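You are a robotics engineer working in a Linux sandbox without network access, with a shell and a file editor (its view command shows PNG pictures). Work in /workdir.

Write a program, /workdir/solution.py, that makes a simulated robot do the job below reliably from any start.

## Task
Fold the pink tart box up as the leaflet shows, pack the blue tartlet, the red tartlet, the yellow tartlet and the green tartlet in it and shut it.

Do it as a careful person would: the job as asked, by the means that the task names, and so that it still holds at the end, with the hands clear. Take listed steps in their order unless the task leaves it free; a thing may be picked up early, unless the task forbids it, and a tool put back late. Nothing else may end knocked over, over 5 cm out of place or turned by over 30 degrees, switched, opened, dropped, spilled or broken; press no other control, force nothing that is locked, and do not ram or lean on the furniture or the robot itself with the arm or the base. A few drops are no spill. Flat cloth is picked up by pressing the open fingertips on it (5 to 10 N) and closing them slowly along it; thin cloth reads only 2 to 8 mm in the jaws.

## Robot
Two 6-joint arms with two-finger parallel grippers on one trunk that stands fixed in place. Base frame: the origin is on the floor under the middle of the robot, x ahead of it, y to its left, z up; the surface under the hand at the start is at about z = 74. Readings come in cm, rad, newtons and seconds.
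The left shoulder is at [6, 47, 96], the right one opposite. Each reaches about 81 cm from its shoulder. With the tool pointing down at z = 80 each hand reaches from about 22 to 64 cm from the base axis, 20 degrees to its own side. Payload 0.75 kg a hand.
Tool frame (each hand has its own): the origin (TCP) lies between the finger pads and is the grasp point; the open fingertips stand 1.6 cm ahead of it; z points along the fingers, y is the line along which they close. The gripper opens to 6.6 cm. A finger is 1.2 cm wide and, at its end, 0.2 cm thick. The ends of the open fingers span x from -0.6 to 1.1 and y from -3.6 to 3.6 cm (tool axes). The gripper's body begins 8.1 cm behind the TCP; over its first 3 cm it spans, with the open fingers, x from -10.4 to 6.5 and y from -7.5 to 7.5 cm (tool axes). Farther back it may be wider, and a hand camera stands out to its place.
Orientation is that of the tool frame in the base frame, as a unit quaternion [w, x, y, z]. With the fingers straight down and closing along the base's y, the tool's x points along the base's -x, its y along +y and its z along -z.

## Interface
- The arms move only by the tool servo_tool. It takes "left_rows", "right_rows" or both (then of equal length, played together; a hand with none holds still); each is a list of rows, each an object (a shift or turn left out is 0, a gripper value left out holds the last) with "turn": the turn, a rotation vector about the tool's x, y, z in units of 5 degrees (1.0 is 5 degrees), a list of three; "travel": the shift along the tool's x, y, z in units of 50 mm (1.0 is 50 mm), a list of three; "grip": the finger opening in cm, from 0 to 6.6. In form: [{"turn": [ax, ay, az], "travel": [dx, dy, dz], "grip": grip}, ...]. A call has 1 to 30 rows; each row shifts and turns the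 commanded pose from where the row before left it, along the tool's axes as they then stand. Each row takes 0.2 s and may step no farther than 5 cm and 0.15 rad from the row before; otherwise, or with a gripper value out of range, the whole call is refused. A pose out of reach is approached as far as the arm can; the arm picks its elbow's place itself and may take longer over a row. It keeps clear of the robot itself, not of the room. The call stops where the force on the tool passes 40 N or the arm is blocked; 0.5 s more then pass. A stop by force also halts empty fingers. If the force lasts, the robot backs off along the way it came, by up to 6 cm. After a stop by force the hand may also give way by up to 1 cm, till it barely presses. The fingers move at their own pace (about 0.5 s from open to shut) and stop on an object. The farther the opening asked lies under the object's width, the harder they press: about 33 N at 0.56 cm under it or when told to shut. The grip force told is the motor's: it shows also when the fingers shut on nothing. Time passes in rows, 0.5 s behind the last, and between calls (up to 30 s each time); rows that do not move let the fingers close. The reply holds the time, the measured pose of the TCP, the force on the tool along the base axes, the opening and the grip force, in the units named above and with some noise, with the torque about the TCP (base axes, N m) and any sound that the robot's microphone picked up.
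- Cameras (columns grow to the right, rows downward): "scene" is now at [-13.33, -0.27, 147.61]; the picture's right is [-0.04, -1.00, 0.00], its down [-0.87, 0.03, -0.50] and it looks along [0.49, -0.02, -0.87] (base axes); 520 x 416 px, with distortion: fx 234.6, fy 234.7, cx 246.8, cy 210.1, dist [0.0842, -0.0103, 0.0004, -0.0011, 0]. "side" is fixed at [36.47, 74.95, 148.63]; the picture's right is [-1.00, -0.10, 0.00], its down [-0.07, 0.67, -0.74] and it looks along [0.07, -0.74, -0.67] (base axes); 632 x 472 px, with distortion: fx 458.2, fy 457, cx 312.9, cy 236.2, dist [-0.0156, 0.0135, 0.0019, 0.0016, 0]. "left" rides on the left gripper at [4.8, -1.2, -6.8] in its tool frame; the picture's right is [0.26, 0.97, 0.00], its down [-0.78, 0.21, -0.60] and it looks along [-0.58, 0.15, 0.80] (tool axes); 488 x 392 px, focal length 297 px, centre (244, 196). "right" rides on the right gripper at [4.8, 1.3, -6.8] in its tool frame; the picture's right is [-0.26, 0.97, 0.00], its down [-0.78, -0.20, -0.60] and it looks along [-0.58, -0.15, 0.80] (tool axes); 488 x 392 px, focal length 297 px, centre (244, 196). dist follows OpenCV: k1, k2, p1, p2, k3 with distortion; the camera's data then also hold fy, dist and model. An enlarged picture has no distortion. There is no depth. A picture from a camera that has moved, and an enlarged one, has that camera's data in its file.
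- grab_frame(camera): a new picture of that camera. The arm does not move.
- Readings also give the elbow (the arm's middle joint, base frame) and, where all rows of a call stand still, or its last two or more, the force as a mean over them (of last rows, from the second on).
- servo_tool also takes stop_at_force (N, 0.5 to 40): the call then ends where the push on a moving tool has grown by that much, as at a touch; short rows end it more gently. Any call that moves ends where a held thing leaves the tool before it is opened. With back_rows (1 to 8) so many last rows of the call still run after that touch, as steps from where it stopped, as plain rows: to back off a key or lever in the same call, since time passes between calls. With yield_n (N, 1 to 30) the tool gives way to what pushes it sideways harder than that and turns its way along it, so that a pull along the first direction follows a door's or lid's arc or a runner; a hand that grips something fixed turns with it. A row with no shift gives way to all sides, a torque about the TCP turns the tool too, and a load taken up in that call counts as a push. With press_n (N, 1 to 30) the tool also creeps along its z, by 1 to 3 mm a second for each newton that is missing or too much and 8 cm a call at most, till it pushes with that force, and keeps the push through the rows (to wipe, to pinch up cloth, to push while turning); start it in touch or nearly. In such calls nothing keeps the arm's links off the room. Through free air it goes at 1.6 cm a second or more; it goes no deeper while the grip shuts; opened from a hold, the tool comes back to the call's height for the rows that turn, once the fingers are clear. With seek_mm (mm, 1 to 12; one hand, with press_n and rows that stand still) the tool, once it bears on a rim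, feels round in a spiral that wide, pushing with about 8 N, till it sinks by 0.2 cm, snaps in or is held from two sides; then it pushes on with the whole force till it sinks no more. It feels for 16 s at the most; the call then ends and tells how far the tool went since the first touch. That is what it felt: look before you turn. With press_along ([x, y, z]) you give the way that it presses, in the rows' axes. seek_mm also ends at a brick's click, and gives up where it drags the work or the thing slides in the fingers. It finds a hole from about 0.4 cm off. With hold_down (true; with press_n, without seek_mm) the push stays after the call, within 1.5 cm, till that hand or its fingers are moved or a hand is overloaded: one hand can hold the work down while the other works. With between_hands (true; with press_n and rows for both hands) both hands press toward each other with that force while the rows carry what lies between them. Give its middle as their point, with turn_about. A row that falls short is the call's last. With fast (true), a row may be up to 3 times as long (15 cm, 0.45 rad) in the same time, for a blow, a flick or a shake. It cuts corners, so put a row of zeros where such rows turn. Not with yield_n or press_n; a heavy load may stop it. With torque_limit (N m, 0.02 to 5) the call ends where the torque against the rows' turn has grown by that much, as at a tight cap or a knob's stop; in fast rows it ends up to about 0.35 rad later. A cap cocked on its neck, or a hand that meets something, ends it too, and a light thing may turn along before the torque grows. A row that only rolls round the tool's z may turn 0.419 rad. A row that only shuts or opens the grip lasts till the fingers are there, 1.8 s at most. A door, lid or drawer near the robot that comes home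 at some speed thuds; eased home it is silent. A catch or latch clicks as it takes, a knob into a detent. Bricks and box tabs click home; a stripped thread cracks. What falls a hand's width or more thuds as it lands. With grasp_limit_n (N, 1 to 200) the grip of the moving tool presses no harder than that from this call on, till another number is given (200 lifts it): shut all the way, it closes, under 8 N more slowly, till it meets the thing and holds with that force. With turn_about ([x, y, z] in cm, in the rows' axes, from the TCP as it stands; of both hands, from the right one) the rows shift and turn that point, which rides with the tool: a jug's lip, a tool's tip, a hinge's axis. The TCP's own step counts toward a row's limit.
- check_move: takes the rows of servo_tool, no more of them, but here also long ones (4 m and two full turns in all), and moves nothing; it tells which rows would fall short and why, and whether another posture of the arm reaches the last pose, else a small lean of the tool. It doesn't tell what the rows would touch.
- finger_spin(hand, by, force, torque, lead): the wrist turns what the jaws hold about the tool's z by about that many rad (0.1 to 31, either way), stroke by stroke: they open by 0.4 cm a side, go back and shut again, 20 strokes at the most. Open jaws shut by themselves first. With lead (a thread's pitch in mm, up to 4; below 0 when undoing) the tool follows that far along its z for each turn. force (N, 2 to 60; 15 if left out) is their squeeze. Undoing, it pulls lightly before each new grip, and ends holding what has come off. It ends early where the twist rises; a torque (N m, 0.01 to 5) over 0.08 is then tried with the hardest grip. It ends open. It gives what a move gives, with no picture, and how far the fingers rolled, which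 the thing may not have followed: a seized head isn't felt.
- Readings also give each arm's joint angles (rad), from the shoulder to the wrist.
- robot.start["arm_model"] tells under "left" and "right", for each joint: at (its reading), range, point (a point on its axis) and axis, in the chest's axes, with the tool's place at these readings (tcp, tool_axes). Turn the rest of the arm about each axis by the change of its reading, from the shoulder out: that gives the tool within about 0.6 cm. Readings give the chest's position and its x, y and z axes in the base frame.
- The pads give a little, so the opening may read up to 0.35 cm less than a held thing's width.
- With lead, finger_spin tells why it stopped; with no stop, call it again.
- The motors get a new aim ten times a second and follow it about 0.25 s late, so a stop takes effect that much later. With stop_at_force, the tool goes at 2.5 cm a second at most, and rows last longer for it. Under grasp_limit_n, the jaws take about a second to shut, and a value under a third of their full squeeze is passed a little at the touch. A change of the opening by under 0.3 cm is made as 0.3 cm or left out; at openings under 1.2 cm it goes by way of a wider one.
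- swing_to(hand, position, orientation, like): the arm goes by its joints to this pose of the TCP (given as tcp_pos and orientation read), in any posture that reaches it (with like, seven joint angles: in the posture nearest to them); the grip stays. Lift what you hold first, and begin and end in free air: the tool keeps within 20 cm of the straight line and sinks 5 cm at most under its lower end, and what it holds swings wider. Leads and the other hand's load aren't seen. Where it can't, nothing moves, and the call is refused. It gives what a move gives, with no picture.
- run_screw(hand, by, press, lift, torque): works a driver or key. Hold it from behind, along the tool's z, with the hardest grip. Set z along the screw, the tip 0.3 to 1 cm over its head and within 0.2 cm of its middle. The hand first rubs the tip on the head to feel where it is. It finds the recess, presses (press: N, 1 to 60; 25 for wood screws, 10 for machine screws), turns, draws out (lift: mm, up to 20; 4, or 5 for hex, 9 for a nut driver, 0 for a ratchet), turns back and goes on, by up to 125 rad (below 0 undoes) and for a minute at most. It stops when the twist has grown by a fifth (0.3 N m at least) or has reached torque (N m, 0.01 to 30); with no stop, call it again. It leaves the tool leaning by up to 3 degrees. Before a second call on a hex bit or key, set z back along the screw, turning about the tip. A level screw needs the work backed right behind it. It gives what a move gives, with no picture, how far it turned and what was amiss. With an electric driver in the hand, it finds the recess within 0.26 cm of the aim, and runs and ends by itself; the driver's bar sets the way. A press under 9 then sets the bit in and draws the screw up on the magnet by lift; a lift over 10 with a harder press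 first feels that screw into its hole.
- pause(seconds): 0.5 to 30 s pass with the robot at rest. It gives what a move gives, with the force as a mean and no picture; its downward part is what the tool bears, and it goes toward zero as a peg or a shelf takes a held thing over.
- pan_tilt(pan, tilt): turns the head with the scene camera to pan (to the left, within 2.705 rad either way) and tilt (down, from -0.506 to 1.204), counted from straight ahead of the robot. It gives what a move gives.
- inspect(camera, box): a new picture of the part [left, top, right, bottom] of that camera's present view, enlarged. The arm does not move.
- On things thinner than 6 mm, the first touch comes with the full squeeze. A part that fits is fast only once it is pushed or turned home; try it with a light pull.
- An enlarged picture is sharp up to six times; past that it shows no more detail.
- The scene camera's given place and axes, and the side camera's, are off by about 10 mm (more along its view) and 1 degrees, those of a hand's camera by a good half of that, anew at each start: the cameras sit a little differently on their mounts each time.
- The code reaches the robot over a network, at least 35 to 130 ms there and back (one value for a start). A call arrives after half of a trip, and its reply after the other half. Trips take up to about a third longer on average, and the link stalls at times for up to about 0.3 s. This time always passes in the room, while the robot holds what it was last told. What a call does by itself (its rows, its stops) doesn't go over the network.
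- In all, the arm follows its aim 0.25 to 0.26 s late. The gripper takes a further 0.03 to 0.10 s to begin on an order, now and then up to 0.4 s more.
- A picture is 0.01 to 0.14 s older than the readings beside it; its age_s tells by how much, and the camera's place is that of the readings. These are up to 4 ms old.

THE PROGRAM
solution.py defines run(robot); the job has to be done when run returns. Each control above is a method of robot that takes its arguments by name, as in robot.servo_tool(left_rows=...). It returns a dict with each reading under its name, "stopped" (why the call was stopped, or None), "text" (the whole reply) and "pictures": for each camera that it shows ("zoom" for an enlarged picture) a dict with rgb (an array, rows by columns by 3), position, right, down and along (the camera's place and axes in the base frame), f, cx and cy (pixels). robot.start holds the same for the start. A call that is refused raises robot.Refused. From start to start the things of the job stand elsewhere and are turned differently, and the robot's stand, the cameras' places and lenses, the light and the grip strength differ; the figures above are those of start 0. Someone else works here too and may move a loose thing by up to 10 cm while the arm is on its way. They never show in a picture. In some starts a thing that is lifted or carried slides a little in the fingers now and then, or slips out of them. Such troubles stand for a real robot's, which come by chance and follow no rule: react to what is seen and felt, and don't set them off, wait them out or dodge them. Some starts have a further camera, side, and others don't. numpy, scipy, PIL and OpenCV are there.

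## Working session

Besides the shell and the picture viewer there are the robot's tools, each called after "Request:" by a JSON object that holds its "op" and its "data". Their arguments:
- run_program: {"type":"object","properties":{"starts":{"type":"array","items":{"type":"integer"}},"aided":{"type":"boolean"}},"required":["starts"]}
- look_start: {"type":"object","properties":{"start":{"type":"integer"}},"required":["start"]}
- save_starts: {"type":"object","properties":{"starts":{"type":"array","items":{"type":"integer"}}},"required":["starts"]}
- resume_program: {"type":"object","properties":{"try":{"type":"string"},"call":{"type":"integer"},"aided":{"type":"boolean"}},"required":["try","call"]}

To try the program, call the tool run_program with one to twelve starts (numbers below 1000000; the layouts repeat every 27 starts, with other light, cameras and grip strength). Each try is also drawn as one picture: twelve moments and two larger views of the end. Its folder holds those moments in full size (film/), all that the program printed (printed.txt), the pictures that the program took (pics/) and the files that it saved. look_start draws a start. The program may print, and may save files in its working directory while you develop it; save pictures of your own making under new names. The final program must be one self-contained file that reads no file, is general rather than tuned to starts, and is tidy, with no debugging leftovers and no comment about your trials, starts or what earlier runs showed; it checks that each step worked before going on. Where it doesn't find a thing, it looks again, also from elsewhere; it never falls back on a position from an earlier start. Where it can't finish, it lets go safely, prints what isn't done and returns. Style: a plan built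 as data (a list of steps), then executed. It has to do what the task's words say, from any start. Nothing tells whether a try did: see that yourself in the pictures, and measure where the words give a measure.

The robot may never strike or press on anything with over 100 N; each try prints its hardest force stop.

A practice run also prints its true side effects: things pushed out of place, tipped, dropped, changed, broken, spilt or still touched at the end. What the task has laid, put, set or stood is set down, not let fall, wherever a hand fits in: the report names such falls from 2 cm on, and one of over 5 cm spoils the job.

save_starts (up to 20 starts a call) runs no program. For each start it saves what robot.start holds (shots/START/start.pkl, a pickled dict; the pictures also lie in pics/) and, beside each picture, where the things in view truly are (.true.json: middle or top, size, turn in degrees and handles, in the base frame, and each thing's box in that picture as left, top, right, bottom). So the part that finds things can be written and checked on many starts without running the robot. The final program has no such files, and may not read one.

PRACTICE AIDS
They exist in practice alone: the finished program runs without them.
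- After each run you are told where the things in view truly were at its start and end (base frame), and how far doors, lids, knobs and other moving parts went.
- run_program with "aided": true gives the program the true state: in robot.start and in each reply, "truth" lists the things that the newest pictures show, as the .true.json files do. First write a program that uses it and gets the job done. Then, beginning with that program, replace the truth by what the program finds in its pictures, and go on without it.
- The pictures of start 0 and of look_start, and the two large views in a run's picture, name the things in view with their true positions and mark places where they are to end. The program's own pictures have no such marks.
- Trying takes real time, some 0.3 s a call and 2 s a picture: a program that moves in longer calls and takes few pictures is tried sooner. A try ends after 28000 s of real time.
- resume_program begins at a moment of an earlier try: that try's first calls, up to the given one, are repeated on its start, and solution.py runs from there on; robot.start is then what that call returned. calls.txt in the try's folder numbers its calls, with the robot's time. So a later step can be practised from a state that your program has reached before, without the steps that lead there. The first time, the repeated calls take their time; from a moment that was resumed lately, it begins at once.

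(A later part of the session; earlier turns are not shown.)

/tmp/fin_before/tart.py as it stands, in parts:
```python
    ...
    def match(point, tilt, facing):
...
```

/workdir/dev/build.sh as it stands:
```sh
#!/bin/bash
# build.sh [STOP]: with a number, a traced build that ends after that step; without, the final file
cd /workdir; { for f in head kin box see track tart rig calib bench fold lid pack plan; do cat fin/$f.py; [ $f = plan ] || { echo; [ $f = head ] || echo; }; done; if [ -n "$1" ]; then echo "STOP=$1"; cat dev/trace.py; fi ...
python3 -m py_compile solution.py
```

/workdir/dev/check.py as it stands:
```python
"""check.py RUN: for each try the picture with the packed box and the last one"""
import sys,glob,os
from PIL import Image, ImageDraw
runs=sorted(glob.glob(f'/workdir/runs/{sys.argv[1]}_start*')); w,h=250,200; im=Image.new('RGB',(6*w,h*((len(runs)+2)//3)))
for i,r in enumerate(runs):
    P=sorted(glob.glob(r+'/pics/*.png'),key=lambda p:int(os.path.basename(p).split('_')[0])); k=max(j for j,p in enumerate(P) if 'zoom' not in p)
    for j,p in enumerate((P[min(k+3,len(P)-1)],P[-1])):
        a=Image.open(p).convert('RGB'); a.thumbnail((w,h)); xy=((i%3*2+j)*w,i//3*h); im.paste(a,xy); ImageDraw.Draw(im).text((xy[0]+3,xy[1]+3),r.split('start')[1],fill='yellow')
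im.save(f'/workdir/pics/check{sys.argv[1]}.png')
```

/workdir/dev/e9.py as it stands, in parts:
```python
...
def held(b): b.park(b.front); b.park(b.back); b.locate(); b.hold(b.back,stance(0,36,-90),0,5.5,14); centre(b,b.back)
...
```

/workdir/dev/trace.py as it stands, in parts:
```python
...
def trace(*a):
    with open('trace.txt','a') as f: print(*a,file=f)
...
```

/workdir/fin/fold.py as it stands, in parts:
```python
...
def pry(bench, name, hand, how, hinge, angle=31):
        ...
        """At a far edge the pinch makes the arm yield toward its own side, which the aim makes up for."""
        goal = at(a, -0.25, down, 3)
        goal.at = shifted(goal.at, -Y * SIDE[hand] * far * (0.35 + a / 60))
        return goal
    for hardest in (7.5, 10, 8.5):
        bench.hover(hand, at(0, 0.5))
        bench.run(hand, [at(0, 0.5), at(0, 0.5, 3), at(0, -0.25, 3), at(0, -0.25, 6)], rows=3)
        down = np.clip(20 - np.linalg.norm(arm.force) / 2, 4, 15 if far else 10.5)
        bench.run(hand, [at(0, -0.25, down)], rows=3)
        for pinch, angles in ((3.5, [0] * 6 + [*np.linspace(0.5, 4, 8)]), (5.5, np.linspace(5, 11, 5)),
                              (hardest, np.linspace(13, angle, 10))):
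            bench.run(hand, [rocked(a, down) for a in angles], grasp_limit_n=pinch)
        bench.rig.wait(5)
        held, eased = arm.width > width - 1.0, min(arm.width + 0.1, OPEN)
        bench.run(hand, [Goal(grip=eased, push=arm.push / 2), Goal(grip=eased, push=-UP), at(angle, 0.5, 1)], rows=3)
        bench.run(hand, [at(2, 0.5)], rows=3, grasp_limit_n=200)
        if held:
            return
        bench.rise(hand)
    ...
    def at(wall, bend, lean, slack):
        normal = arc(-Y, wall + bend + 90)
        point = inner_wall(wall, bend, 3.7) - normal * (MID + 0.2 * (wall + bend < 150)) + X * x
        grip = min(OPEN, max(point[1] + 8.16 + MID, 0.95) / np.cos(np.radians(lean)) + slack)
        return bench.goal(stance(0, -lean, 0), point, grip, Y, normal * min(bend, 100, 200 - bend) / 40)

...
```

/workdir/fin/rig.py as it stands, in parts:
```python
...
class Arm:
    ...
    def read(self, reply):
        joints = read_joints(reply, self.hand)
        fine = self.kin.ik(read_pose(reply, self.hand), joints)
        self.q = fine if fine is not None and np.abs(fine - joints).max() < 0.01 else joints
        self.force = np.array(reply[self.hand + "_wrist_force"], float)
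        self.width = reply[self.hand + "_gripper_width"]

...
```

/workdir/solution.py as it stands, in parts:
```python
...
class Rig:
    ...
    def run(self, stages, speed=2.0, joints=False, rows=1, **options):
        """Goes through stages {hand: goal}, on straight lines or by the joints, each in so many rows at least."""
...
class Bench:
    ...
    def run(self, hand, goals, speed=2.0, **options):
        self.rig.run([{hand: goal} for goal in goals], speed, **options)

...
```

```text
truly, at the end (base frame, cm): pink tart box middle [39.7, -2.9, 74.1], turned -2.0 degrees; blue tartlet middle [36.6, -4.8, 75.7], turned -58.0 degrees; pink tart box inside top [39.7, -2.7, 74.3], turned -2.0 degrees; red tartlet middle [42.6, -4.8, 75.7], turned -114.0 degrees; yellow tartlet middle [36.9, 1.4, 75.7], turned 3.0 degrees; green tartlet middle [43.0, 1.4, 75.7], turned 41.0 degrees; pink tart box wall top middle [39.4, -10.7, 79.8], turned to 93.0 degrees (shut 90.0, open 0.0); pink tart box front wall middle [39.4, -11.1, 77.0], turned to 89.5 degrees (shut 90.0, open 0.0); pink tart box inner wall middle [39.5, -10.4, 77.0], turned to 86.3 degrees (shut 90.0, open 0.0); pink tart box lid flap middle [39.5, -9.9, 76.8], turned to 85.3 degrees (shut 90.0, open 0.0); pink tart box right front ear middle [44.6, -10.9, 77.0], turned to 89.6 degrees (shut 90.0, open 0.0); pink tart box left back ear middle [34.8, 5.1, 77.0], turned to 89.5 degrees (shut 90.0, open 0.0); pink tart box back wall middle [40.0, 5.4, 77.0], turned to 87.9 degrees (shut 90.0, open 0.0)
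truly, parts that move: pink tart box left back ear turns from 90 (shut) to 0 (open) degrees: 0 at the start, -52.9 to 154.4 on the way, 89.5 at the end; pink tart box left lid wing turns from 90 (shut) to 0 (open) degrees: 0 at the start, 0 to 160.3 on the way, 89.4 at the end; pink tart box back wall turns from 90 (shut) to 0 (open) degrees: -0 at the start, -0.2 to 90.5 on the way, 87.9 at the end; pink tart box lid turns from 90 (shut) to 0 (open) degrees: 0 at the start, -0.3 to 94.5 on the way, 94.5 at the end; pink tart box right front ear turns from 90 (shut) to 0 (open) degrees: -0 at the start, -68.1 to 152.6 on the way, 89.6 at the end; pink tart box left side turns from 90 (shut) to 0 (open) degrees: -0 at the start, -0 to 153.2 on the way, 90.1 at the end; pink tart box lid flap turns from 90 (shut) to 0 (open) degrees: 0 at the start, -37.3 to 118.7 on the way, 85.3 at the end; pink tart box inner wall turns from 90 (shut) to 0 (open) degrees: -0 at the start, -0 to 137.2 on the way, 86.3 at the end
The box is folded, packed and shut.

start 1043: the program ran to its end; ended at 1389 s after 640 calls; force stops 0; side effects: none; picture: runs/072_start1043/film.png
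truly, at the start (base frame, cm): pink tart box middle [45.2, -18.6, 74.1], turned 12.0 degrees; blue tartlet middle [37.2, 25.2, 75.4], turned 74.0 degrees; pink tart box inside top [45.2, -18.4, 74.3], turned 12.0 degrees; red tartlet middle [52.8, 34.1, 75.4], turned 140.0 degrees; yellow tartlet middle [34.5, -39.9, 75.4], turned -109.0 degrees; green tartlet middle [56.3, -48.9, 75.4], turned 8.0 degrees; pink tart box left front ear middle [36.8, -31.5, 74.1], turned to -0.0 degrees (shut 90.0, open 0.0); pink tart box left side middle [34.5, -21.0, 74.1], turned to -0.0 degrees (shut 90.0, open 0.0); pink tart box front wall middle [47.6, -29.4, 74.1], turned to -0.0 degrees (shut 90.0, open 0.0); pink tart box wall top middle [48.3, -32.5, 74.1], turned to -0.0 degrees (shut 90.0, open 0.0); pink tart box inner wall middle [49.0, -35.5, 74.1], turned to -0.0 degrees (shut 90.0, open 0.0); pink tart box left back ear middle [32.2, -10.5, 74.1], turned to 0.0 degrees (shut 90.0, open 0.0); pink tart box right front ear middle [58.3, -26.7, 74.1], turned to -0.0 degrees (shut 90.0, open 0.0); pink tart box left lid wing middle [30.8, 0.6, 74.1], turned to 0.0 degrees (shut 90.0, open 0.0); pink tart box back wall middle [42.9, -7.8, 74.1], turned to -0.0 degrees (shut 90.0, open 0.0); pink tart box right side middle [56.0, -16.2, 74.1], turned to -0.0 degrees (shut 90.0, open 0.0)
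truly, at the end (base frame, cm): pink tart box middle [39.7, -3.4, 74.1], turned -1.0 degrees; blue tartlet middle [36.6, -5.3, 75.7], turned 40.0 degrees; pink tart box inside top [39.7, -3.2, 74.3], turned -1.0 degrees; red tartlet middle [42.7, -5.3, 75.7], turned 109.0 degrees; yellow tartlet middle [36.7, 1.1, 75.7], turned -44.0 degrees; green tartlet middle [43.0, 0.9, 75.7], turned 63.0 degrees; pink tart box wall top middle [39.7, -11.2, 79.9], turned to 89.1 degrees (shut 90.0, open 0.0); pink tart box left front ear middle [34.4, -11.2, 77.0], turned to 89.6 degrees (shut 90.0, open 0.0); pink tart box front wall middle [39.7, -11.6, 77.0], turned to 89.5 degrees (shut 90.0, open 0.0); pink tart box inner wall middle [39.7, -10.9, 77.0], turned to 90.2 degrees (shut 90.0, open 0.0); pink tart box lid flap middle [39.7, -10.4, 76.8], turned to 85.3 degrees (shut 90.0, open 0.0); pink tart box right front ear middle [44.9, -11.3, 77.0], turned to 89.6 degrees (shut 90.0, open 0.0); pink tart box left back ear middle [34.6, 4.5, 77.0], turned to 89.6 degrees (shut 90.0, open 0.0); pink tart box back wall middle [39.8, 4.9, 77.0], turned to 87.9 degrees (shut 90.0, open 0.0); pink tart box left side middle [31.6, -3.3, 77.0], turned to 89.7 degrees (shut 90.0, open 0.0); pink tart box left lid wing middle [32.0, -2.9, 77.3], turned to 89.8 degrees (shut 90.0, open 0.0)
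truly, parts that move: pink tart box left front ear turns from 90 (shut) to 0 (open) degrees: -0 at the start, -52.9 to 156 on the way, 89.6 at the end; pink tart box left side turns from 90 (shut) to 0 (open) degrees: -0 at the start, -0 to 153.2 on the way, 89.7 at the end; pink tart box front wall turns from 90 (shut) to 0 (open) degrees: -0 at the start, -0.2 to 90.5 on the way, 89.5 at the end; pink tart box wall top turns from 90 (shut) to 0 (open) degrees: -0 at the start, -2.9 to 90.5 on the way, 89.1 at the end; pink tart box inner wall turns from 90 (shut) to 0 (open) degrees: -0 at the start, -0.1 to 132.4 on the way, 90.2 at the end; pink tart box left back ear turns from 90 (shut) to 0 (open) degrees: 0 at the start, -52.8 to 154.6 on the way, 89.6 at the end; pink tart box right front ear turns from 90 (shut) to 0 (open) degrees: -0 at the start, -48.7 to 157 on the way, 89.6 at the end; pink tart box left lid wing turns from 90 (shut) to 0 (open) degrees: 0 at the start, 0 to 161.8 on the way, 89.8 at the end
The box is folded, packed and shut.

start 1044: the program ran to its end; ended at 1424 s after 645 calls; force stops 4, the hardest at 41 N; side effects: none; picture: runs/072_start1044/film.png
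truly, at the start (base frame, cm): pink tart box middle [41.6, 5.6, 74.1], turned 14.0 degrees; blue tartlet middle [33.0, 49.4, 75.4], turned -121.0 degrees; pink tart box inside top [41.6, 5.8, 74.3], turned 14.0 degrees; red tartlet middle [51.3, 47.6, 75.4], turned 102.0 degrees; yellow tartlet middle [32.1, -23.6, 75.4], turned -159.0 degrees; green tartlet middle [42.3, -30.5, 75.4], turned -7.0 degrees; pink tart box right lid wing middle [45.8, 29.3, 74.1], turned to 0.0 degrees (shut 90.0, open 0.0); pink tart box lid flap middle [33.8, 36.2, 74.1], turned to 0.0 degrees (shut 90.0, open 0.0); pink tart box lid middle [36.3, 26.5, 74.1], turned to 0.0 degrees (shut 90.0, open 0.0); pink tart box left front ear middle [33.6, -7.5, 74.1], turned to -0.0 degrees (shut 90.0, open 0.0); pink tart box left side middle [30.9, 2.9, 74.1], turned to -0.0 degrees (shut 90.0, open 0.0); pink tart box right back ear middle [49.6, 18.8, 74.1], turned to 0.0 degrees (shut 90.0, open 0.0); pink tart box front wall middle [44.3, -5.0, 74.1], turned to -0.0 degrees (shut 90.0, open 0.0); pink tart box back wall middle [38.9, 16.3, 74.1], turned to -0.0 degrees (shut 90.0, open 0.0); pink tart box wall top middle [45.1, -8.1, 74.1], turned to -0.0 degrees (shut 90.0, open 0.0); pink tart box left lid wing middle [26.6, 24.4, 74.1], turned to 0.0 degrees (shut 90.0, open 0.0)
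truly, at the end (base frame, cm): pink tart box middle [40.2, -3.0, 74.1], turned 1.0 degrees; blue tartlet middle [43.0, -4.4, 75.7], turned 117.0 degrees; pink tart box inside top [40.2, -2.9, 74.3], turned 1.0 degrees; red tartlet middle [36.7, -4.9, 75.7], turned -56.0 degrees; yellow tartlet middle [37.1, 1.5, 75.7], turned -123.0 degrees; green tartlet middle [43.0, 1.3, 75.7], turned -24.0 degrees; pink tart box wall top middle [40.3, -10.9, 79.8], turned to 92.5 degrees (shut 90.0, open 0.0); pink tart box left front ear middle [35.1, -10.9, 77.0], turned to 89.6 degrees (shut 90.0, open 0.0); pink tart box front wall middle [40.3, -11.2, 77.0], turned to 89.5 degrees (shut 90.0, open 0.0); pink tart box inner wall middle [40.3, -10.5, 77.0], turned to 86.8 degrees (shut 90.0, open 0.0); pink tart box lid flap middle [40.3, -10.0, 77.0], turned to 86.1 degrees (shut 90.0, open 0.0); pink tart box right front ear middle [45.5, -10.8, 77.0], turned to 89.6 degrees (shut 90.0, open 0.0); pink tart box left back ear middle [35.0, 4.7, 77.0], turned to 89.7 degrees (shut 90.0, open 0.0); pink tart box back wall middle [40.2, 5.2, 77.0], turned to 87.9 degrees (shut 90.0, open 0.0); pink tart box right back ear middle [45.4, 4.9, 77.0], turned to 89.5 degrees (shut 90.0, open 0.0); pink tart box left side middle [32.1, -3.1, 77.0], turned to 90.3 degrees (shut 90.0, open 0.0)
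truly, parts that move: pink tart box right lid wing turns from 90 (shut) to 0 (open) degrees: 0 at the start, 0 to 166.7 on the way, 98.7 at the end; pink tart box lid flap turns from 90 (shut) to 0 (open) degrees: 0 at the start, -38.1 to 121.2 on the way, 86.1 at the end; pink tart box lid turns from 90 (shut) to 0 (open) degrees: 0 at the start, -0.4 to 93.7 on the way, 93.7 at the end; pink tart box left front ear turns from 90 (shut) to 0 (open) degrees: -0 at the start, -49.4 to 157.4 on the way, 89.6 at the end; pink tart box left side turns from 90 (shut) to 0 (open) degrees: -0 at the start, -0 to 152.2 on the way, 90.3 at the end; pink tart box right back ear turns from 90 (shut) to 0 (open) degrees: 0 at the start, -64.7 to 155.5 on the way, 89.5 at the end; pink tart box front wall turns from 90 (shut) to 0 (open) degrees: -0 at the start, -0.1 to 90.6 on the way, 89.5 at the end; pink tart box back wall turns from 90 (shut) to 0 (open) degrees: -0 at the start, -0.3 to 90.5 on the way, 87.9 at the end
The box is folded, packed and shut.

start 1045: the program ran to its end; ended at 1197 s after 549 calls; force stops 0; side effects: none; picture: runs/072_start1045/film.png
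truly, at the start (base frame, cm): pink tart box middle [45.3, -9.1, 74.1], turned 11.0 degrees; blue tartlet middle [49.0, 30.1, 75.4], turned 92.0 degrees; pink tart box inside top [45.3, -9.0, 74.3], turned 11.0 degrees; red tartlet middle [47.8, 38.5, 75.4], turned -136.0 degrees; yellow tartlet middle [56.1, -43.4, 75.4], turned 68.0 degrees; green tartlet middle [39.5, -42.1, 75.4], turned 64.0 degrees; pink tart box left front ear middle [36.6, -21.8, 74.1], turned to -0.0 degrees (shut 90.0, open 0.0); pink tart box left side middle [34.5, -11.3, 74.1], turned to -0.0 degrees (shut 90.0, open 0.0); pink tart box front wall middle [47.5, -19.9, 74.1], turned to -0.0 degrees (shut 90.0, open 0.0); pink tart box wall top middle [48.1, -23.1, 74.1], turned to -0.0 degrees (shut 90.0, open 0.0); pink tart box inner wall middle [48.7, -26.2, 74.1], turned to -0.0 degrees (shut 90.0, open 0.0); pink tart box left lid wing middle [31.3, 10.4, 74.1], turned to 0.0 degrees (shut 90.0, open 0.0); pink tart box left back ear middle [32.4, -0.7, 74.1], turned to 0.0 degrees (shut 90.0, open 0.0); pink tart box lid middle [41.1, 12.0, 74.1], turned to 0.0 degrees (shut 90.0, open 0.0); pink tart box right front ear middle [58.2, -17.5, 74.1], turned to -0.0 degrees (shut 90.0, open 0.0); pink tart box back wall middle [43.1, 1.7, 74.1], turned to -0.0 degrees (shut 90.0, open 0.0)
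truly, at the end (base frame, cm): pink tart box middle [39.6, -3.1, 74.1], turned -1.0 degrees; blue tartlet middle [42.7, -4.9, 75.7], turned 7.0 degrees; pink tart box inside top [39.6, -2.9, 74.3], turned -1.0 degrees; red tartlet middle [36.1, -4.8, 75.7], turned -144.0 degrees; yellow tartlet middle [36.5, 1.3, 75.7], turned -171.0 degrees; green tartlet middle [42.8, 1.3, 75.7], turned 89.0 degrees; pink tart box wall top middle [39.5, -10.9, 79.8], turned to 92.9 degrees (shut 90.0, open 0.0); pink tart box left front ear middle [34.3, -10.8, 77.0], turned to 89.6 degrees (shut 90.0, open 0.0); pink tart box front wall middle [39.5, -11.2, 77.0], turned to 89.5 degrees (shut 90.0, open 0.0); pink tart box inner wall middle [39.5, -10.5, 77.0], turned to 86.4 degrees (shut 90.0, open 0.0); pink tart box lid flap middle [39.5, -10.1, 76.8], turned to 85.3 degrees (shut 90.0, open 0.0); pink tart box right front ear middle [44.6, -11.0, 77.0], turned to 89.6 degrees (shut 90.0, open 0.0); pink tart box left back ear middle [34.5, 4.9, 77.0], turned to 89.6 degrees (shut 90.0, open 0.0); pink tart box back wall middle [39.8, 5.2, 77.0], turned to 88.0 degrees (shut 90.0, open 0.0); pink tart box lid middle [39.6, -2.4, 79.5], turned to 94.5 degrees (shut 90.0, open 0.0); pink tart box left side middle [31.5, -2.9, 77.0], turned to 89.8 degrees (shut 90.0, open 0.0)
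truly, parts that move: pink tart box left front ear turns from 90 (shut) to 0 (open) degrees: -0 at the start, -57.8 to 157.9 on the way, 89.6 at the end; pink tart box left side turns from 90 (shut) to 0 (open) degrees: -0 at the start, -0 to 154.7 on the way, 89.8 at the end; pink tart box front wall turns from 90 (shut) to 0 (open) degrees: -0 at the start, -0.2 to 90.5 on the way, 89.5 at the end; pink tart box wall top turns from 90 (shut) to 0 (open) degrees: -0 at the start, -0 to 94.2 on the way, 92.9 at the end; pink tart box inner wall turns from 90 (shut) to 0 (open) degrees: -0 at the start, -0 to 135.3 on the way, 86.4 at the end; pink tart box left lid wing turns from 90 (shut) to 0 (open) degrees: 0 at the start, 0 to 165.4 on the way, 89.2 at the end; pink tart box left back ear turns from 90 (shut) to 0 (open) degrees: 0 at the start, -57.8 to 156.9 on the way, 89.6 at the end; pink tart box lid turns from 90 (shut) to 0 (open) degrees: 0 at the start, -0.4 to 94.5 on the way, 94.5 at the end
The box is folded, packed and shut.
```

```bash
cd /workdir && python3 dev/check.py 072; for s in 1036 1044; do awk '{printf "%s%s ", substr($4,1,1), ($4=="pause"? "(" int($2) ")":"")}' runs/072_start$s/calls.txt | tr -d ' ' | fold -w 200; echo; done
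```

```text
ssiiiiisggsggsggsggsggsssiiiiiissgsgsssssssssssssiiissssssississisisssiiisggsggsggsggsggsssiiiissssisisssssssssssp(195)ssissp(208)sp(211)sp(214)sp(217)sssiiisissssssssssp(257)ssissp(269)p(271)sp(274)s
p(277)sssiisisssp(299)sssssssp(319)ssiisisssp(338)ssssssp(357)ssiisssisssisisisssp(402)ssssssp(421)ssiisisssp(440)ssssssssp(461)ssiisssisssssisisssssssp(518)ssssssp(541)sssisiiiisssssssp(600)ssssssp(6
22)sssisiiiissssssssp(683)ssssssp(705)sssiisssssssssissssssp(759)sssp(767)ssssssssiiissssisisisssssssssp(826)sssissssssssp(855)sssisssssssp(885)ssissp(899)sp(902)p(904)p(906)sssiissssssssssiiiisssssss
ssisisisisisisisisssisssssisissssssssp(1052)ssissp(1064)p(1066)p(1069)sp(1072)sssiisssisssssisisissssssssp(1134)ssssssssssiiiiissssisissssssssp(1204)ssssssiisiisiisssp(1264)ssssiissiissgssgsssssisssss
sssiiiissgssgssssssissssssssssiiiissgssgsssssssissssssssiiiissgsgsssssssisssssssssiiississssisssssp(1487)sssissssssp(1529)sssp(1545)issssssp(1576)ssssp(1593)ii
ssiiiiisggsggsggsggsggsssiiiiiissgsgssssssssssssiiissssissisisssiiisggsggsggsggsggsssiiiisssisissssssssssp(185)ssissp(198)sp(201)sp(204)sp(207)sssiissssssssp(243)ssissp(255)sp(259)sp(262)sp(265)sssiis
ssp(283)ssssssp(302)ssiisssp(318)ssssssssp(340)ssiisssissisisssp(382)sssssssp(402)ssiisssp(418)ssssssp(438)ssiisssissisisssssssp(494)ssssssp(517)sssiisssssssssisssssssp(573)ssssp(583)ssssssssiiissisis
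issssssssp(641)sssisssssssp(671)ssissp(685)sp(688)sp(692)sp(695)sssiissssssssssiiiissssisissssssssssiiiisssisissssssssssssiiiisssisissssssssp(869)ssissp(881)sp(884)sp(888)sp(891)ssiisssisssisissssssss
p(948)sssssssssssiiiiisssisisisssssssp(1024)sssssssissp(1074)ssssiissiissgssgsssssisssssssssssiiiissgssgssssssssisssssssssiiiissgssgsssssssissssssssssiiiissgsssgsssssssisssssssssiiississsisssssssp(131
1)sssissssssp(1355)sssp(1370)iissssssp(1403)ssssp(1419)ii
```

View /workdir/pics/check072.png

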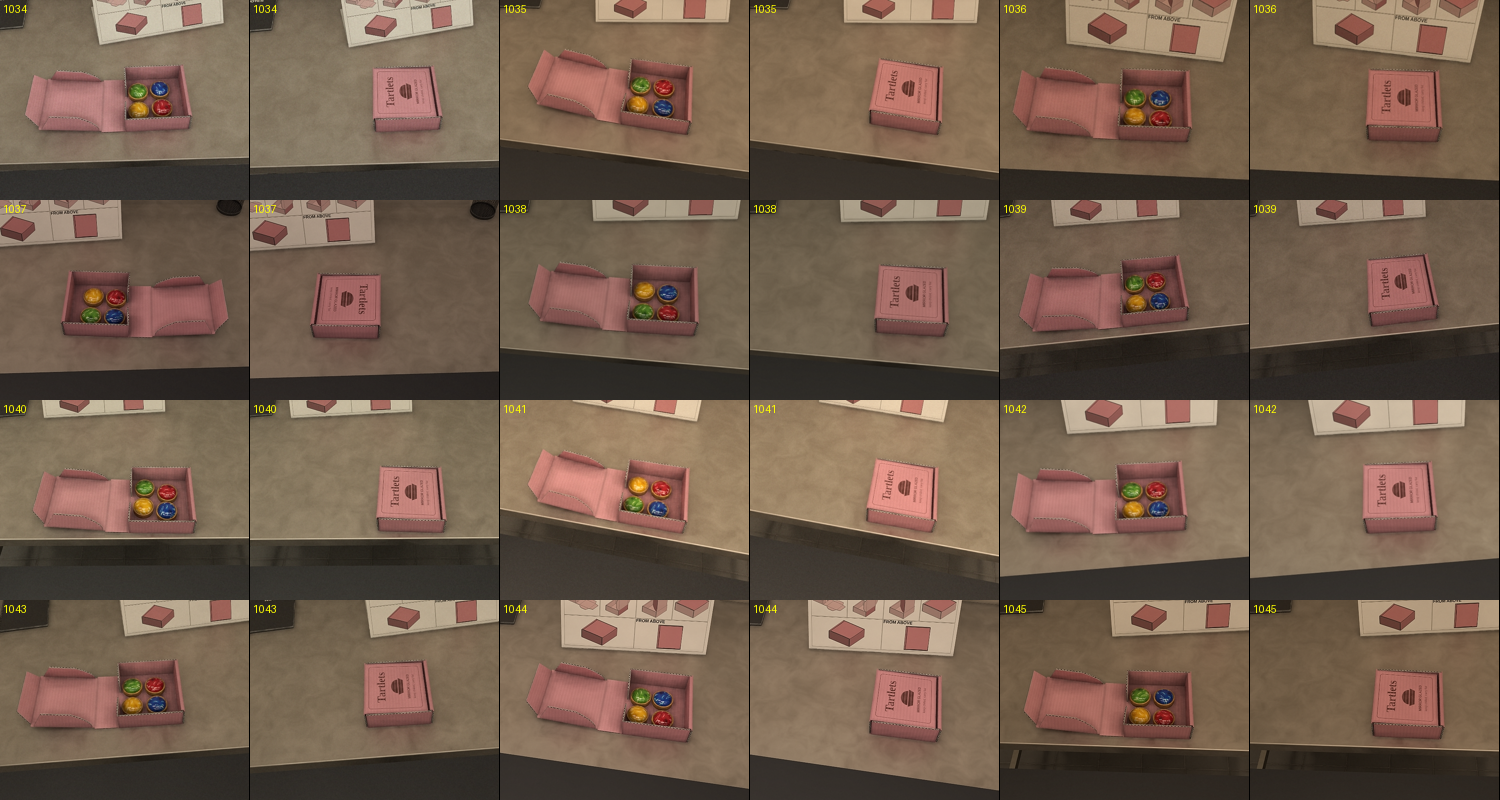

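```bash
cd /workdir && cat > /tmp/pf.py <<'E'
import glob,re,collections,numpy as np
rows=[]
for r in sorted(glob.glob('/workdir/runs/06[1568]_start*')+glob.glob('/workdir/runs/070_start*')):
    try: L=open(r+'/trace.txt').read().split('\n')
    except: continue
    step=0; pend=[]
    for i,l in enumerate(L):
        m=re.match(r'(\d+) #\d+ t\d+',l)
        if m: step=int(m[1])+1
        m=re.match(r'#\d+ pry:\d+\S* +([LR]) (\S+) e(\S+) g(\S+) P6 F(\d+)',l)
        if m and not re.match(r'#\d+ pry:',L[i-1]):
            seq=[]; stop=False
            for k in L[i:i+12]:
                if 'FAILED' in k: stop='force' in k; break
                n=re.match(r'#\d+ pry:\d+\S* +[LR] (\S+) e(\S+) g(\S+) P(\d+) F(\d+)',k)
                if n: seq.append((int(n[4]),int(n[5]),float(n[3]),n[2].split(',')[2]))
                elif re.match(r'#\d+ pry',k): break
            rows.append((r.split('/')[-1].replace('_start','_'),step,stop,seq))
for st in sorted({r[1] for r in rows}):
    R=[r for r in rows if r[1]==st and not r[2] and len(r[3])>=5]; 
    if not R: continue
    A=np.array([[s[1] for s in r[3][:5]] for r in R]); held=np.array([r[3][4][2]>3.85 for r in R])
    print('step',st,'n',len(R),'held',held.sum(),'stops',sum(r[2] for r in rows if r[1]==st),'F med',np.median(A,0),'p90',np.percentile(A,90,axis=0),'| notheld F',A[~held][:,:3].tolist()[:14])
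for r in rows:
    if r[2]: print(r[0],r[1],[(s[0],s[1],s[3]) for s in r[3]])
E
python3 /tmp/pf.py | cut -c1-330; sed -n 1,95p fin/rig.py
```

```text
step 5 n 49 held 48 stops 0 F med [11. 13. 21. 20. 17.] p90 [19. 21. 24. 22. 19.] | notheld F [[10, 16, 15]]
step 6 n 52 held 51 stops 0 F med [19. 21. 19. 20. 24.] p90 [25.9 25.9 22.  23.  27. ] | notheld F [[13, 17, 16]]
step 11 n 52 held 51 stops 0 F med [23.5 26.  22.5 23.  26.5] p90 [29.9 29.  26.  26.9 28.9] | notheld F [[27, 28, 10]]
step 13 n 68 held 60 stops 0 F med [16.  19.5 18.  17.  16. ] p90 [29.6 29.3 24.  23.  24. ] | notheld F [[11, 16, 10], [20, 23, 15], [26, 27, 20], [31, 26, 23], [16, 10, 18], [13, 12, 12], [10, 11, 15], [11, 10, 20]]
step 14 n 68 held 48 stops 2 F med [14.  17.  17.  16.5 16. ] p90 [28.3 31.  20.3 20.  22. ] | notheld F [[12, 16, 15], [13, 17, 15], [12, 15, 14], [7, 10, 14], [9, 14, 13], [8, 14, 13], [10, 14, 14], [13, 13, 18], [8, 14, 16], [7, 13, 16], [12, 15, 11], [34, 27, 17], [25, 26, 18], [26, 25, 13]]
step 15 n 79 held 51 stops 2 F med [24. 26. 18. 18. 18.] p90 [30.2 31.  24.  23.  24. ] | notheld F [[35, 32, 8], [33, 31, 10], [26, 31, 7], [23, 23, 9], [28, 27, 7], [18, 24, 16], [25, 28, 6], [29, 26, 9], [29, 29, 8], [21, 23, 11], [30, 23, 12], [27, 34, 15], [24, 31, 15], [18, 24, 16]]
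065_346 15 [(6, 34, '0.2'), (4, 34, '0.1')]
066_367 15 [(6, 34, '0.1'), (4, 40, '0.1')]
068_380 14 [(6, 32, '-0.0'), (4, 29, '-0.0')]
068_380 14 [(6, 35, '-0.0'), (4, 32, '-0.1')]
TIP = 1.6
OPEN = 6.6


class Failed(Exception):
    """A step that cannot be carried out."""


def delta(x):
    return frame(rot(x[3:]), x[:3])


def blend(A, B, t):
    return frame(A[:3, :3] @ rot(rotvec(A[:3, :3].T @ B[:3, :3]) * t), A[:3, 3] + (B[:3, 3] - A[:3, 3]) * t)


def shifted(T, v):
    return frame(T[:3, :3], T[:3, 3] + v)


class Goal:
    """Where a hand is to be: a pose or joint angles, the finger opening, the force it exerts, and the tool's point that counts."""

    def __init__(self, at=None, grip=None, push=(0, 0, 0), tip=(0, 0, TIP)):
        self.at, self.grip, self.push, self.tip = at, grip, np.array(push, float), np.array(tip, float)


class Arm:
    """One arm: its aim, the slack of its joints, and the errors of its readings."""
    SLACK = np.array([0.003, 0.019, 0.010, 0.004, 0.006, 0.003])
    SAG = np.array([0, -0.007, 0.001, 0, -0.003, 0])
    STIFF = np.array([43.0, 200.0, 210.0, 78.0, 37.0, 10.0])

    def __init__(self, hand, reply):
        self.hand, self.kin = hand, Kinematics(hand)
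        self.offset = np.zeros(6)
        self.camera, self.mount = inv(read_pose(reply, hand)) @ camera_frame(reply["pictures"][hand]), np.eye(4)
        self.learnt = np.zeros((2, 6))
        self.grip = reply[hand + "_gripper_width"]
        self.read(reply)
        self.command = self.kin.fk(self.q)
        self.restart()

    def read(self, reply):
        joints = read_joints(reply, self.hand)
        fine = self.kin.ik(read_pose(reply, self.hand), joints)
        self.q = fine if fine is not None and np.abs(fine - joints).max() < 0.01 else joints
        self.force = np.array(reply[self.hand + "_wrist_force"], float)
        self.width = reply[self.hand + "_gripper_width"]

    def restart(self):
        self.aim, self.way, self.push = self.q.copy(), np.zeros(6), np.zeros(3)

    def point(self):
        return self.aim, self.grip, self.push

    def pose(self):
        return self.kin.fk(self.q + self.offset)

    def goal(self):
        return self.kin.fk(self.aim + self.offset)

    def solve(self, T):
        """Joint angles that put the tool truly at T with the wrist bent downward, or None."""
        q = self.kin.ik(T)
        if q is None:
            return None
        q = q - self.offset
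        return q if np.all(q > self.kin.LOW + [.05, .05, .3, .05, 1.93, .05]) and np.all(q < self.kin.HIGH - 0.05) else None

    def learn(self):
        """Corrects the slack of the joints that have come to rest in free air."""
        miss = self.aim - self.q
        for side, way in enumerate((-1, 1)):
            self.learnt[side] = np.clip(self.learnt[side] + np.where(self.way * way > 0.9, miss, 0), -0.018, 0.018)
        self.way = np.where(np.abs(miss) > 0.001, np.sign(miss), self.way)

    def lead(self, q, grip, push):
        """The joint command for an aim: led by the slack the way that each joint moves, and by its give under the push."""
        self.way = np.clip(self.way + 12 * (q - self.aim) / self.SLACK, -1, 1)
        self.aim, self.grip, self.push = q, grip, push
        slack = self.way * self.SLACK + (self.learnt[0] * (1 - self.way) + self.learnt[1] * (1 + self.way)) / 2
        return self.kin.fk(q + self.SAG + slack + self.kin.jacobian(q)[:3].T @ push / 100 / self.STIFF)

    def parts(self, command):
        step = inv(self.command) @ command
        return int(max(np.linalg.norm(step[:3, 3]) / 4.8, np.linalg.norm(rotvec(step[:3, :3])) / 0.145)) + 1

    def rows(self, command, parts):
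        rows, begin = [], self.command
        for i in range(1, parts + 1):
            pose = blend(begin, command, i / parts)
            step, self.command = inv(self.command) @ pose, pose
            rows.append({"travel": (step[:3, 3] / 5).tolist(), "turn": (np.degrees(rotvec(step[:3, :3])) / 5).tolist(),
                         "grip": float(np.clip(self.grip, 0, OPEN))})
```

```bash
cd /workdir && python3 - <<'E'
def sub(f,a,b):
    s=open(f).read(); assert s.count(a)==1,(f,a,s.count(a)); open(f,'w').write(s.replace(a,b))
sub('fin/fold.py','''        bench.run(hand, [at(0, -0.25, down)], rows=3)
''','''        bench.run(hand, [at(0, -0.25, down)], rows=3)
        down -= np.clip(np.linalg.norm(arm.force) - 29, 0, 5)
''')
E
dev/build.sh && python3 dev/lint.py && diff solution.py keep/solution072.py; cp -r fin keep/fin073; cp solution.py keep/solution073.py; grep -n "#" solution.py | head
```

```text
2003 lines; longest 136 ; over 140: 0 ; over 150: 0
1147d1146
<         down -= np.clip(np.linalg.norm(arm.force) - 29, 0, 5)
```

Request:
{"op": "run_program", "data": {"starts": [1046,1047,1048,1049,1050,1051,1052,1053,1054,1055,1056,1057]}}

```text
start 1046: the program ran to its end; ended at 1620 s after 740 calls; force stops 2, the hardest at 47 N; side effects: none; picture: runs/073_start1046/film.png
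truly, at the start (base frame, cm): pink tart box middle [27.7, 0.2, 74.1], turned -12.0 degrees; blue tartlet middle [43.9, 37.4, 75.4], turned -78.0 degrees; pink tart box inside top [27.7, 0.4, 74.3], turned -12.0 degrees; red tartlet middle [37.8, 45.2, 75.4], turned 79.0 degrees; yellow tartlet middle [34.5, -32.4, 75.4], turned 144.0 degrees; green tartlet middle [51.7, -22.7, 75.4], turned -15.0 degrees; pink tart box lid middle [32.1, 21.3, 74.1], turned to 0.0 degrees (shut 90.0, open 0.0); pink tart box right lid wing middle [41.9, 19.6, 74.1], turned to 0.0 degrees (shut 90.0, open 0.0); pink tart box lid flap middle [34.2, 31.1, 74.1], turned to 0.0 degrees (shut 90.0, open 0.0); pink tart box back wall middle [30.0, 11.0, 74.1], turned to -0.0 degrees (shut 90.0, open 0.0); pink tart box right front ear middle [36.3, -12.6, 74.1], turned to -0.0 degrees (shut 90.0, open 0.0); pink tart box right side middle [38.5, -2.0, 74.1], turned to -0.0 degrees (shut 90.0, open 0.0); pink tart box right back ear middle [40.7, 8.5, 74.1], turned to 0.0 degrees (shut 90.0, open 0.0); pink tart box left lid wing middle [22.5, 23.7, 74.1], turned to 0.0 degrees (shut 90.0, open 0.0); pink tart box front wall middle [25.4, -10.6, 74.1], turned to -0.0 degrees (shut 90.0, open 0.0); pink tart box wall top middle [24.8, -13.7, 74.1], turned to -0.0 degrees (shut 90.0, open 0.0)
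truly, at the end (base frame, cm): pink tart box middle [37.7, -3.6, 74.1], turned 1.0 degrees; blue tartlet middle [40.8, -5.6, 75.7], turned -139.0 degrees; pink tart box inside top [37.7, -3.5, 74.3], turned 1.0 degrees; red tartlet middle [34.3, -5.7, 75.7], turned 92.0 degrees; yellow tartlet middle [40.5, 0.3, 75.7], turned 133.0 degrees; green tartlet middle [33.8, 0.5, 75.7], turned 60.0 degrees; pink tart box wall top middle [37.8, -11.5, 79.8], turned to 92.7 degrees (shut 90.0, open 0.0); pink tart box front wall middle [37.8, -11.8, 77.0], turned to 89.5 degrees (shut 90.0, open 0.0); pink tart box inner wall middle [37.8, -11.1, 77.0], turned to 86.6 degrees (shut 90.0, open 0.0); pink tart box lid flap middle [37.8, -10.7, 76.9], turned to 85.6 degrees (shut 90.0, open 0.0); pink tart box right front ear middle [43.0, -11.4, 77.0], turned to 89.6 degrees (shut 90.0, open 0.0); pink tart box back wall middle [37.6, 4.6, 77.0], turned to 88.0 degrees (shut 90.0, open 0.0); pink tart box left back ear middle [32.3, 4.1, 77.0], turned to 90.2 degrees (shut 90.0, open 0.0); box leaflet middle [63.7, 14.8, 87.3], turned -102.0 degrees; pink tart box lid middle [37.7, -2.9, 79.5], turned to 94.3 degrees (shut 90.0, open 0.0); pink tart box left side middle [29.5, -3.8, 77.0], turned to 89.8 degrees (shut 90.0, open 0.0)
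truly, parts that move: pink tart box lid turns from 90 (shut) to 0 (open) degrees: 0 at the start, -0.4 to 94.3 on the way, 94.3 at the end; pink tart box right lid wing turns from 90 (shut) to 0 (open) degrees: 0 at the start, 0 to 165.2 on the way, 97.4 at the end; pink tart box lid flap turns from 90 (shut) to 0 (open) degrees: 0 at the start, -38.3 to 122.2 on the way, 85.6 at the end; pink tart box back wall turns from 90 (shut) to 0 (open) degrees: -0 at the start, -0.2 to 90.5 on the way, 88 at the end; pink tart box right front ear turns from 90 (shut) to 0 (open) degrees: -0 at the start, -71 to 155.6 on the way, 89.6 at the end; pink tart box right side turns from 90 (shut) to 0 (open) degrees: -0 at the start, -0 to 158.8 on the way, 90.3 at the end; pink tart box right back ear turns from 90 (shut) to 0 (open) degrees: 0 at the start, -71 to 156.1 on the way, 90.1 at the end; pink tart box left lid wing turns from 90 (shut) to 0 (open) degrees: 0 at the start, 0 to 163 on the way, 88.6 at the end
The box is folded, packed and shut.

start 1047: the program ran to its end; ended at 1391 s after 642 calls; force stops 0; side effects: none; picture: runs/073_start1047/film.png
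truly, at the start (base frame, cm): pink tart box middle [42.4, -15.1, 74.1], turned 28.0 degrees; blue tartlet middle [38.5, 25.6, 75.4], turned 41.0 degrees; pink tart box inside top [42.3, -14.9, 74.3], turned 28.0 degrees; red tartlet middle [55.3, 23.6, 75.4], turned 19.0 degrees; yellow tartlet middle [36.4, -37.8, 75.4], turned 11.0 degrees; green tartlet middle [64.9, -40.5, 75.4], turned -102.0 degrees; pink tart box left front ear middle [37.8, -29.8, 74.1], turned to -0.0 degrees (shut 90.0, open 0.0); pink tart box inner wall middle [50.7, -30.3, 74.1], turned to -0.0 degrees (shut 90.0, open 0.0); pink tart box wall top middle [49.2, -27.6, 74.1], turned to -0.0 degrees (shut 90.0, open 0.0); pink tart box front wall middle [47.6, -24.8, 74.1], turned to -0.0 degrees (shut 90.0, open 0.0); pink tart box lid middle [32.1, 3.9, 74.1], turned to -0.0 degrees (shut 90.0, open 0.0); pink tart box lid flap middle [27.3, 12.7, 74.1], turned to 0.0 degrees (shut 90.0, open 0.0); pink tart box left lid wing middle [23.3, -0.6, 74.1], turned to 0.0 degrees (shut 90.0, open 0.0); pink tart box right lid wing middle [40.7, 8.9, 74.1], turned to 0.0 degrees (shut 90.0, open 0.0); pink tart box left side middle [32.7, -20.3, 74.1], turned to -0.0 degrees (shut 90.0, open 0.0); pink tart box back wall middle [37.1, -5.4, 74.1], turned to -0.0 degrees (shut 90.0, open 0.0)
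truly, at the end (base frame, cm): pink tart box middle [39.2, -2.9, 74.1], turned 0.0 degrees; blue tartlet middle [35.7, -4.4, 75.7], turned 27.0 degrees; pink tart box inside top [39.2, -2.7, 74.3], turned 0.0 degrees; red tartlet middle [42.3, -5.0, 75.7], turned -29.0 degrees; yellow tartlet middle [36.0, 1.9, 75.7], turned 83.0 degrees; green tartlet middle [42.2, 1.3, 75.7], turned -65.0 degrees; pink tart box wall top middle [39.2, -10.7, 79.8], turned to 92.5 degrees (shut 90.0, open 0.0); pink tart box left front ear middle [34.0, -10.7, 77.0], turned to 89.6 degrees (shut 90.0, open 0.0); pink tart box front wall middle [39.2, -11.1, 77.0], turned to 89.5 degrees (shut 90.0, open 0.0); pink tart box inner wall middle [39.2, -10.4, 77.0], turned to 86.8 degrees (shut 90.0, open 0.0); pink tart box lid flap middle [39.2, -9.9, 76.9], turned to 85.7 degrees (shut 90.0, open 0.0); pink tart box right front ear middle [44.3, -10.8, 76.9], turned to 89.6 degrees (shut 90.0, open 0.0); pink tart box left back ear middle [34.1, 5.0, 77.0], turned to 90.2 degrees (shut 90.0, open 0.0); pink tart box back wall middle [39.3, 5.4, 77.0], turned to 87.9 degrees (shut 90.0, open 0.0); pink tart box left side middle [31.1, -2.8, 77.0], turned to 90.9 degrees (shut 90.0, open 0.0); pink tart box lid middle [39.2, -2.2, 79.6], turned to 94.1 degrees (shut 90.0, open 0.0)
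truly, parts that move: pink tart box left front ear turns from 90 (shut) to 0 (open) degrees: -0 at the start, -58.2 to 155 on the way, 89.6 at the end; pink tart box inner wall turns from 90 (shut) to 0 (open) degrees: -0 at the start, -0 to 136.5 on the way, 86.8 at the end; pink tart box wall top turns from 90 (shut) to 0 (open) degrees: -0 at the start, -2.2 to 94.1 on the way, 92.5 at the end; pink tart box front wall turns from 90 (shut) to 0 (open) degrees: -0 at the start, -0.1 to 90.6 on the way, 89.5 at the end; pink tart box lid turns from 90 (shut) to 0 (open) degrees: -0 at the start, -0.3 to 94.1 on the way, 94.1 at the end; pink tart box lid flap turns from 90 (shut) to 0 (open) degrees: 0 at the start, -38 to 126.5 on the way, 85.7 at the end; pink tart box left lid wing turns from 90 (shut) to 0 (open) degrees: 0 at the start, 0 to 169.3 on the way, 89.3 at the end; pink tart box right lid wing turns from 90 (shut) to 0 (open) degrees: 0 at the start, 0 to 162.7 on the way, 95.6 at the end
The box is folded, packed and shut.

start 1048: the program ran to its end; ended at 1189 s after 558 calls; force stops 0; side effects: none; picture: runs/073_start1048/film.png
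truly, at the start (base frame, cm): pink tart box middle [42.6, -5.4, 74.1], turned 4.0 degrees; blue tartlet middle [41.3, 34.7, 75.4], turned -26.0 degrees; pink tart box inside top [42.6, -5.3, 74.3], turned 4.0 degrees; red tartlet middle [51.4, 34.5, 75.4], turned -76.0 degrees; yellow tartlet middle [42.4, -34.0, 75.4], turned -140.0 degrees; green tartlet middle [63.2, -25.0, 75.4], turned 173.0 degrees; pink tart box left front ear middle [32.3, -16.8, 74.1], turned to -0.0 degrees (shut 90.0, open 0.0); pink tart box left side middle [31.6, -6.1, 74.1], turned to -0.0 degrees (shut 90.0, open 0.0); pink tart box front wall middle [43.3, -16.4, 74.1], turned to -0.0 degrees (shut 90.0, open 0.0); pink tart box left lid wing middle [31.4, 15.8, 74.1], turned to 0.0 degrees (shut 90.0, open 0.0); pink tart box wall top middle [43.5, -19.6, 74.1], turned to -0.0 degrees (shut 90.0, open 0.0); pink tart box inner wall middle [43.7, -22.8, 74.1], turned to -0.0 degrees (shut 90.0, open 0.0); pink tart box lid middle [41.3, 16.1, 74.1], turned to 0.0 degrees (shut 90.0, open 0.0); pink tart box left back ear middle [31.0, 4.6, 74.1], turned to 0.0 degrees (shut 90.0, open 0.0); pink tart box lid flap middle [40.7, 26.1, 74.1], turned to 0.0 degrees (shut 90.0, open 0.0); pink tart box back wall middle [42.0, 5.6, 74.1], turned to -0.0 degrees (shut 90.0, open 0.0)
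truly, at the end (base frame, cm): pink tart box middle [40.0, -3.3, 74.1], turned 4.0 degrees; blue tartlet middle [43.5, -5.4, 75.7], turned -100.0 degrees; pink tart box inside top [40.0, -3.2, 74.3], turned 4.0 degrees; red tartlet middle [37.0, -5.3, 75.7], turned -78.0 degrees; yellow tartlet middle [42.5, 1.1, 75.7], turned -106.0 degrees; green tartlet middle [35.8, 0.6, 75.7], turned -67.0 degrees; pink tart box wall top middle [40.5, -11.2, 79.8], turned to 92.7 degrees (shut 90.0, open 0.0); pink tart box left front ear middle [35.3, -11.5, 77.0], turned to 89.6 degrees (shut 90.0, open 0.0); pink tart box front wall middle [40.5, -11.5, 77.0], turned to 89.5 degrees (shut 90.0, open 0.0); pink tart box inner wall middle [40.5, -10.8, 77.0], turned to 86.6 degrees (shut 90.0, open 0.0); pink tart box lid flap middle [40.5, -10.3, 76.8], turned to 85.3 degrees (shut 90.0, open 0.0); pink tart box right front ear middle [45.7, -10.8, 77.0], turned to 89.6 degrees (shut 90.0, open 0.0); pink tart box left side middle [31.9, -3.8, 77.0], turned to 90.0 degrees (shut 90.0, open 0.0); pink tart box left lid wing middle [32.2, -3.4, 77.3], turned to 88.3 degrees (shut 90.0, open 0.0); pink tart box back wall middle [39.5, 4.9, 77.0], turned to 88.0 degrees (shut 90.0, open 0.0); pink tart box left back ear middle [34.3, 4.1, 77.0], turned to 90.0 degrees (shut 90.0, open 0.0)
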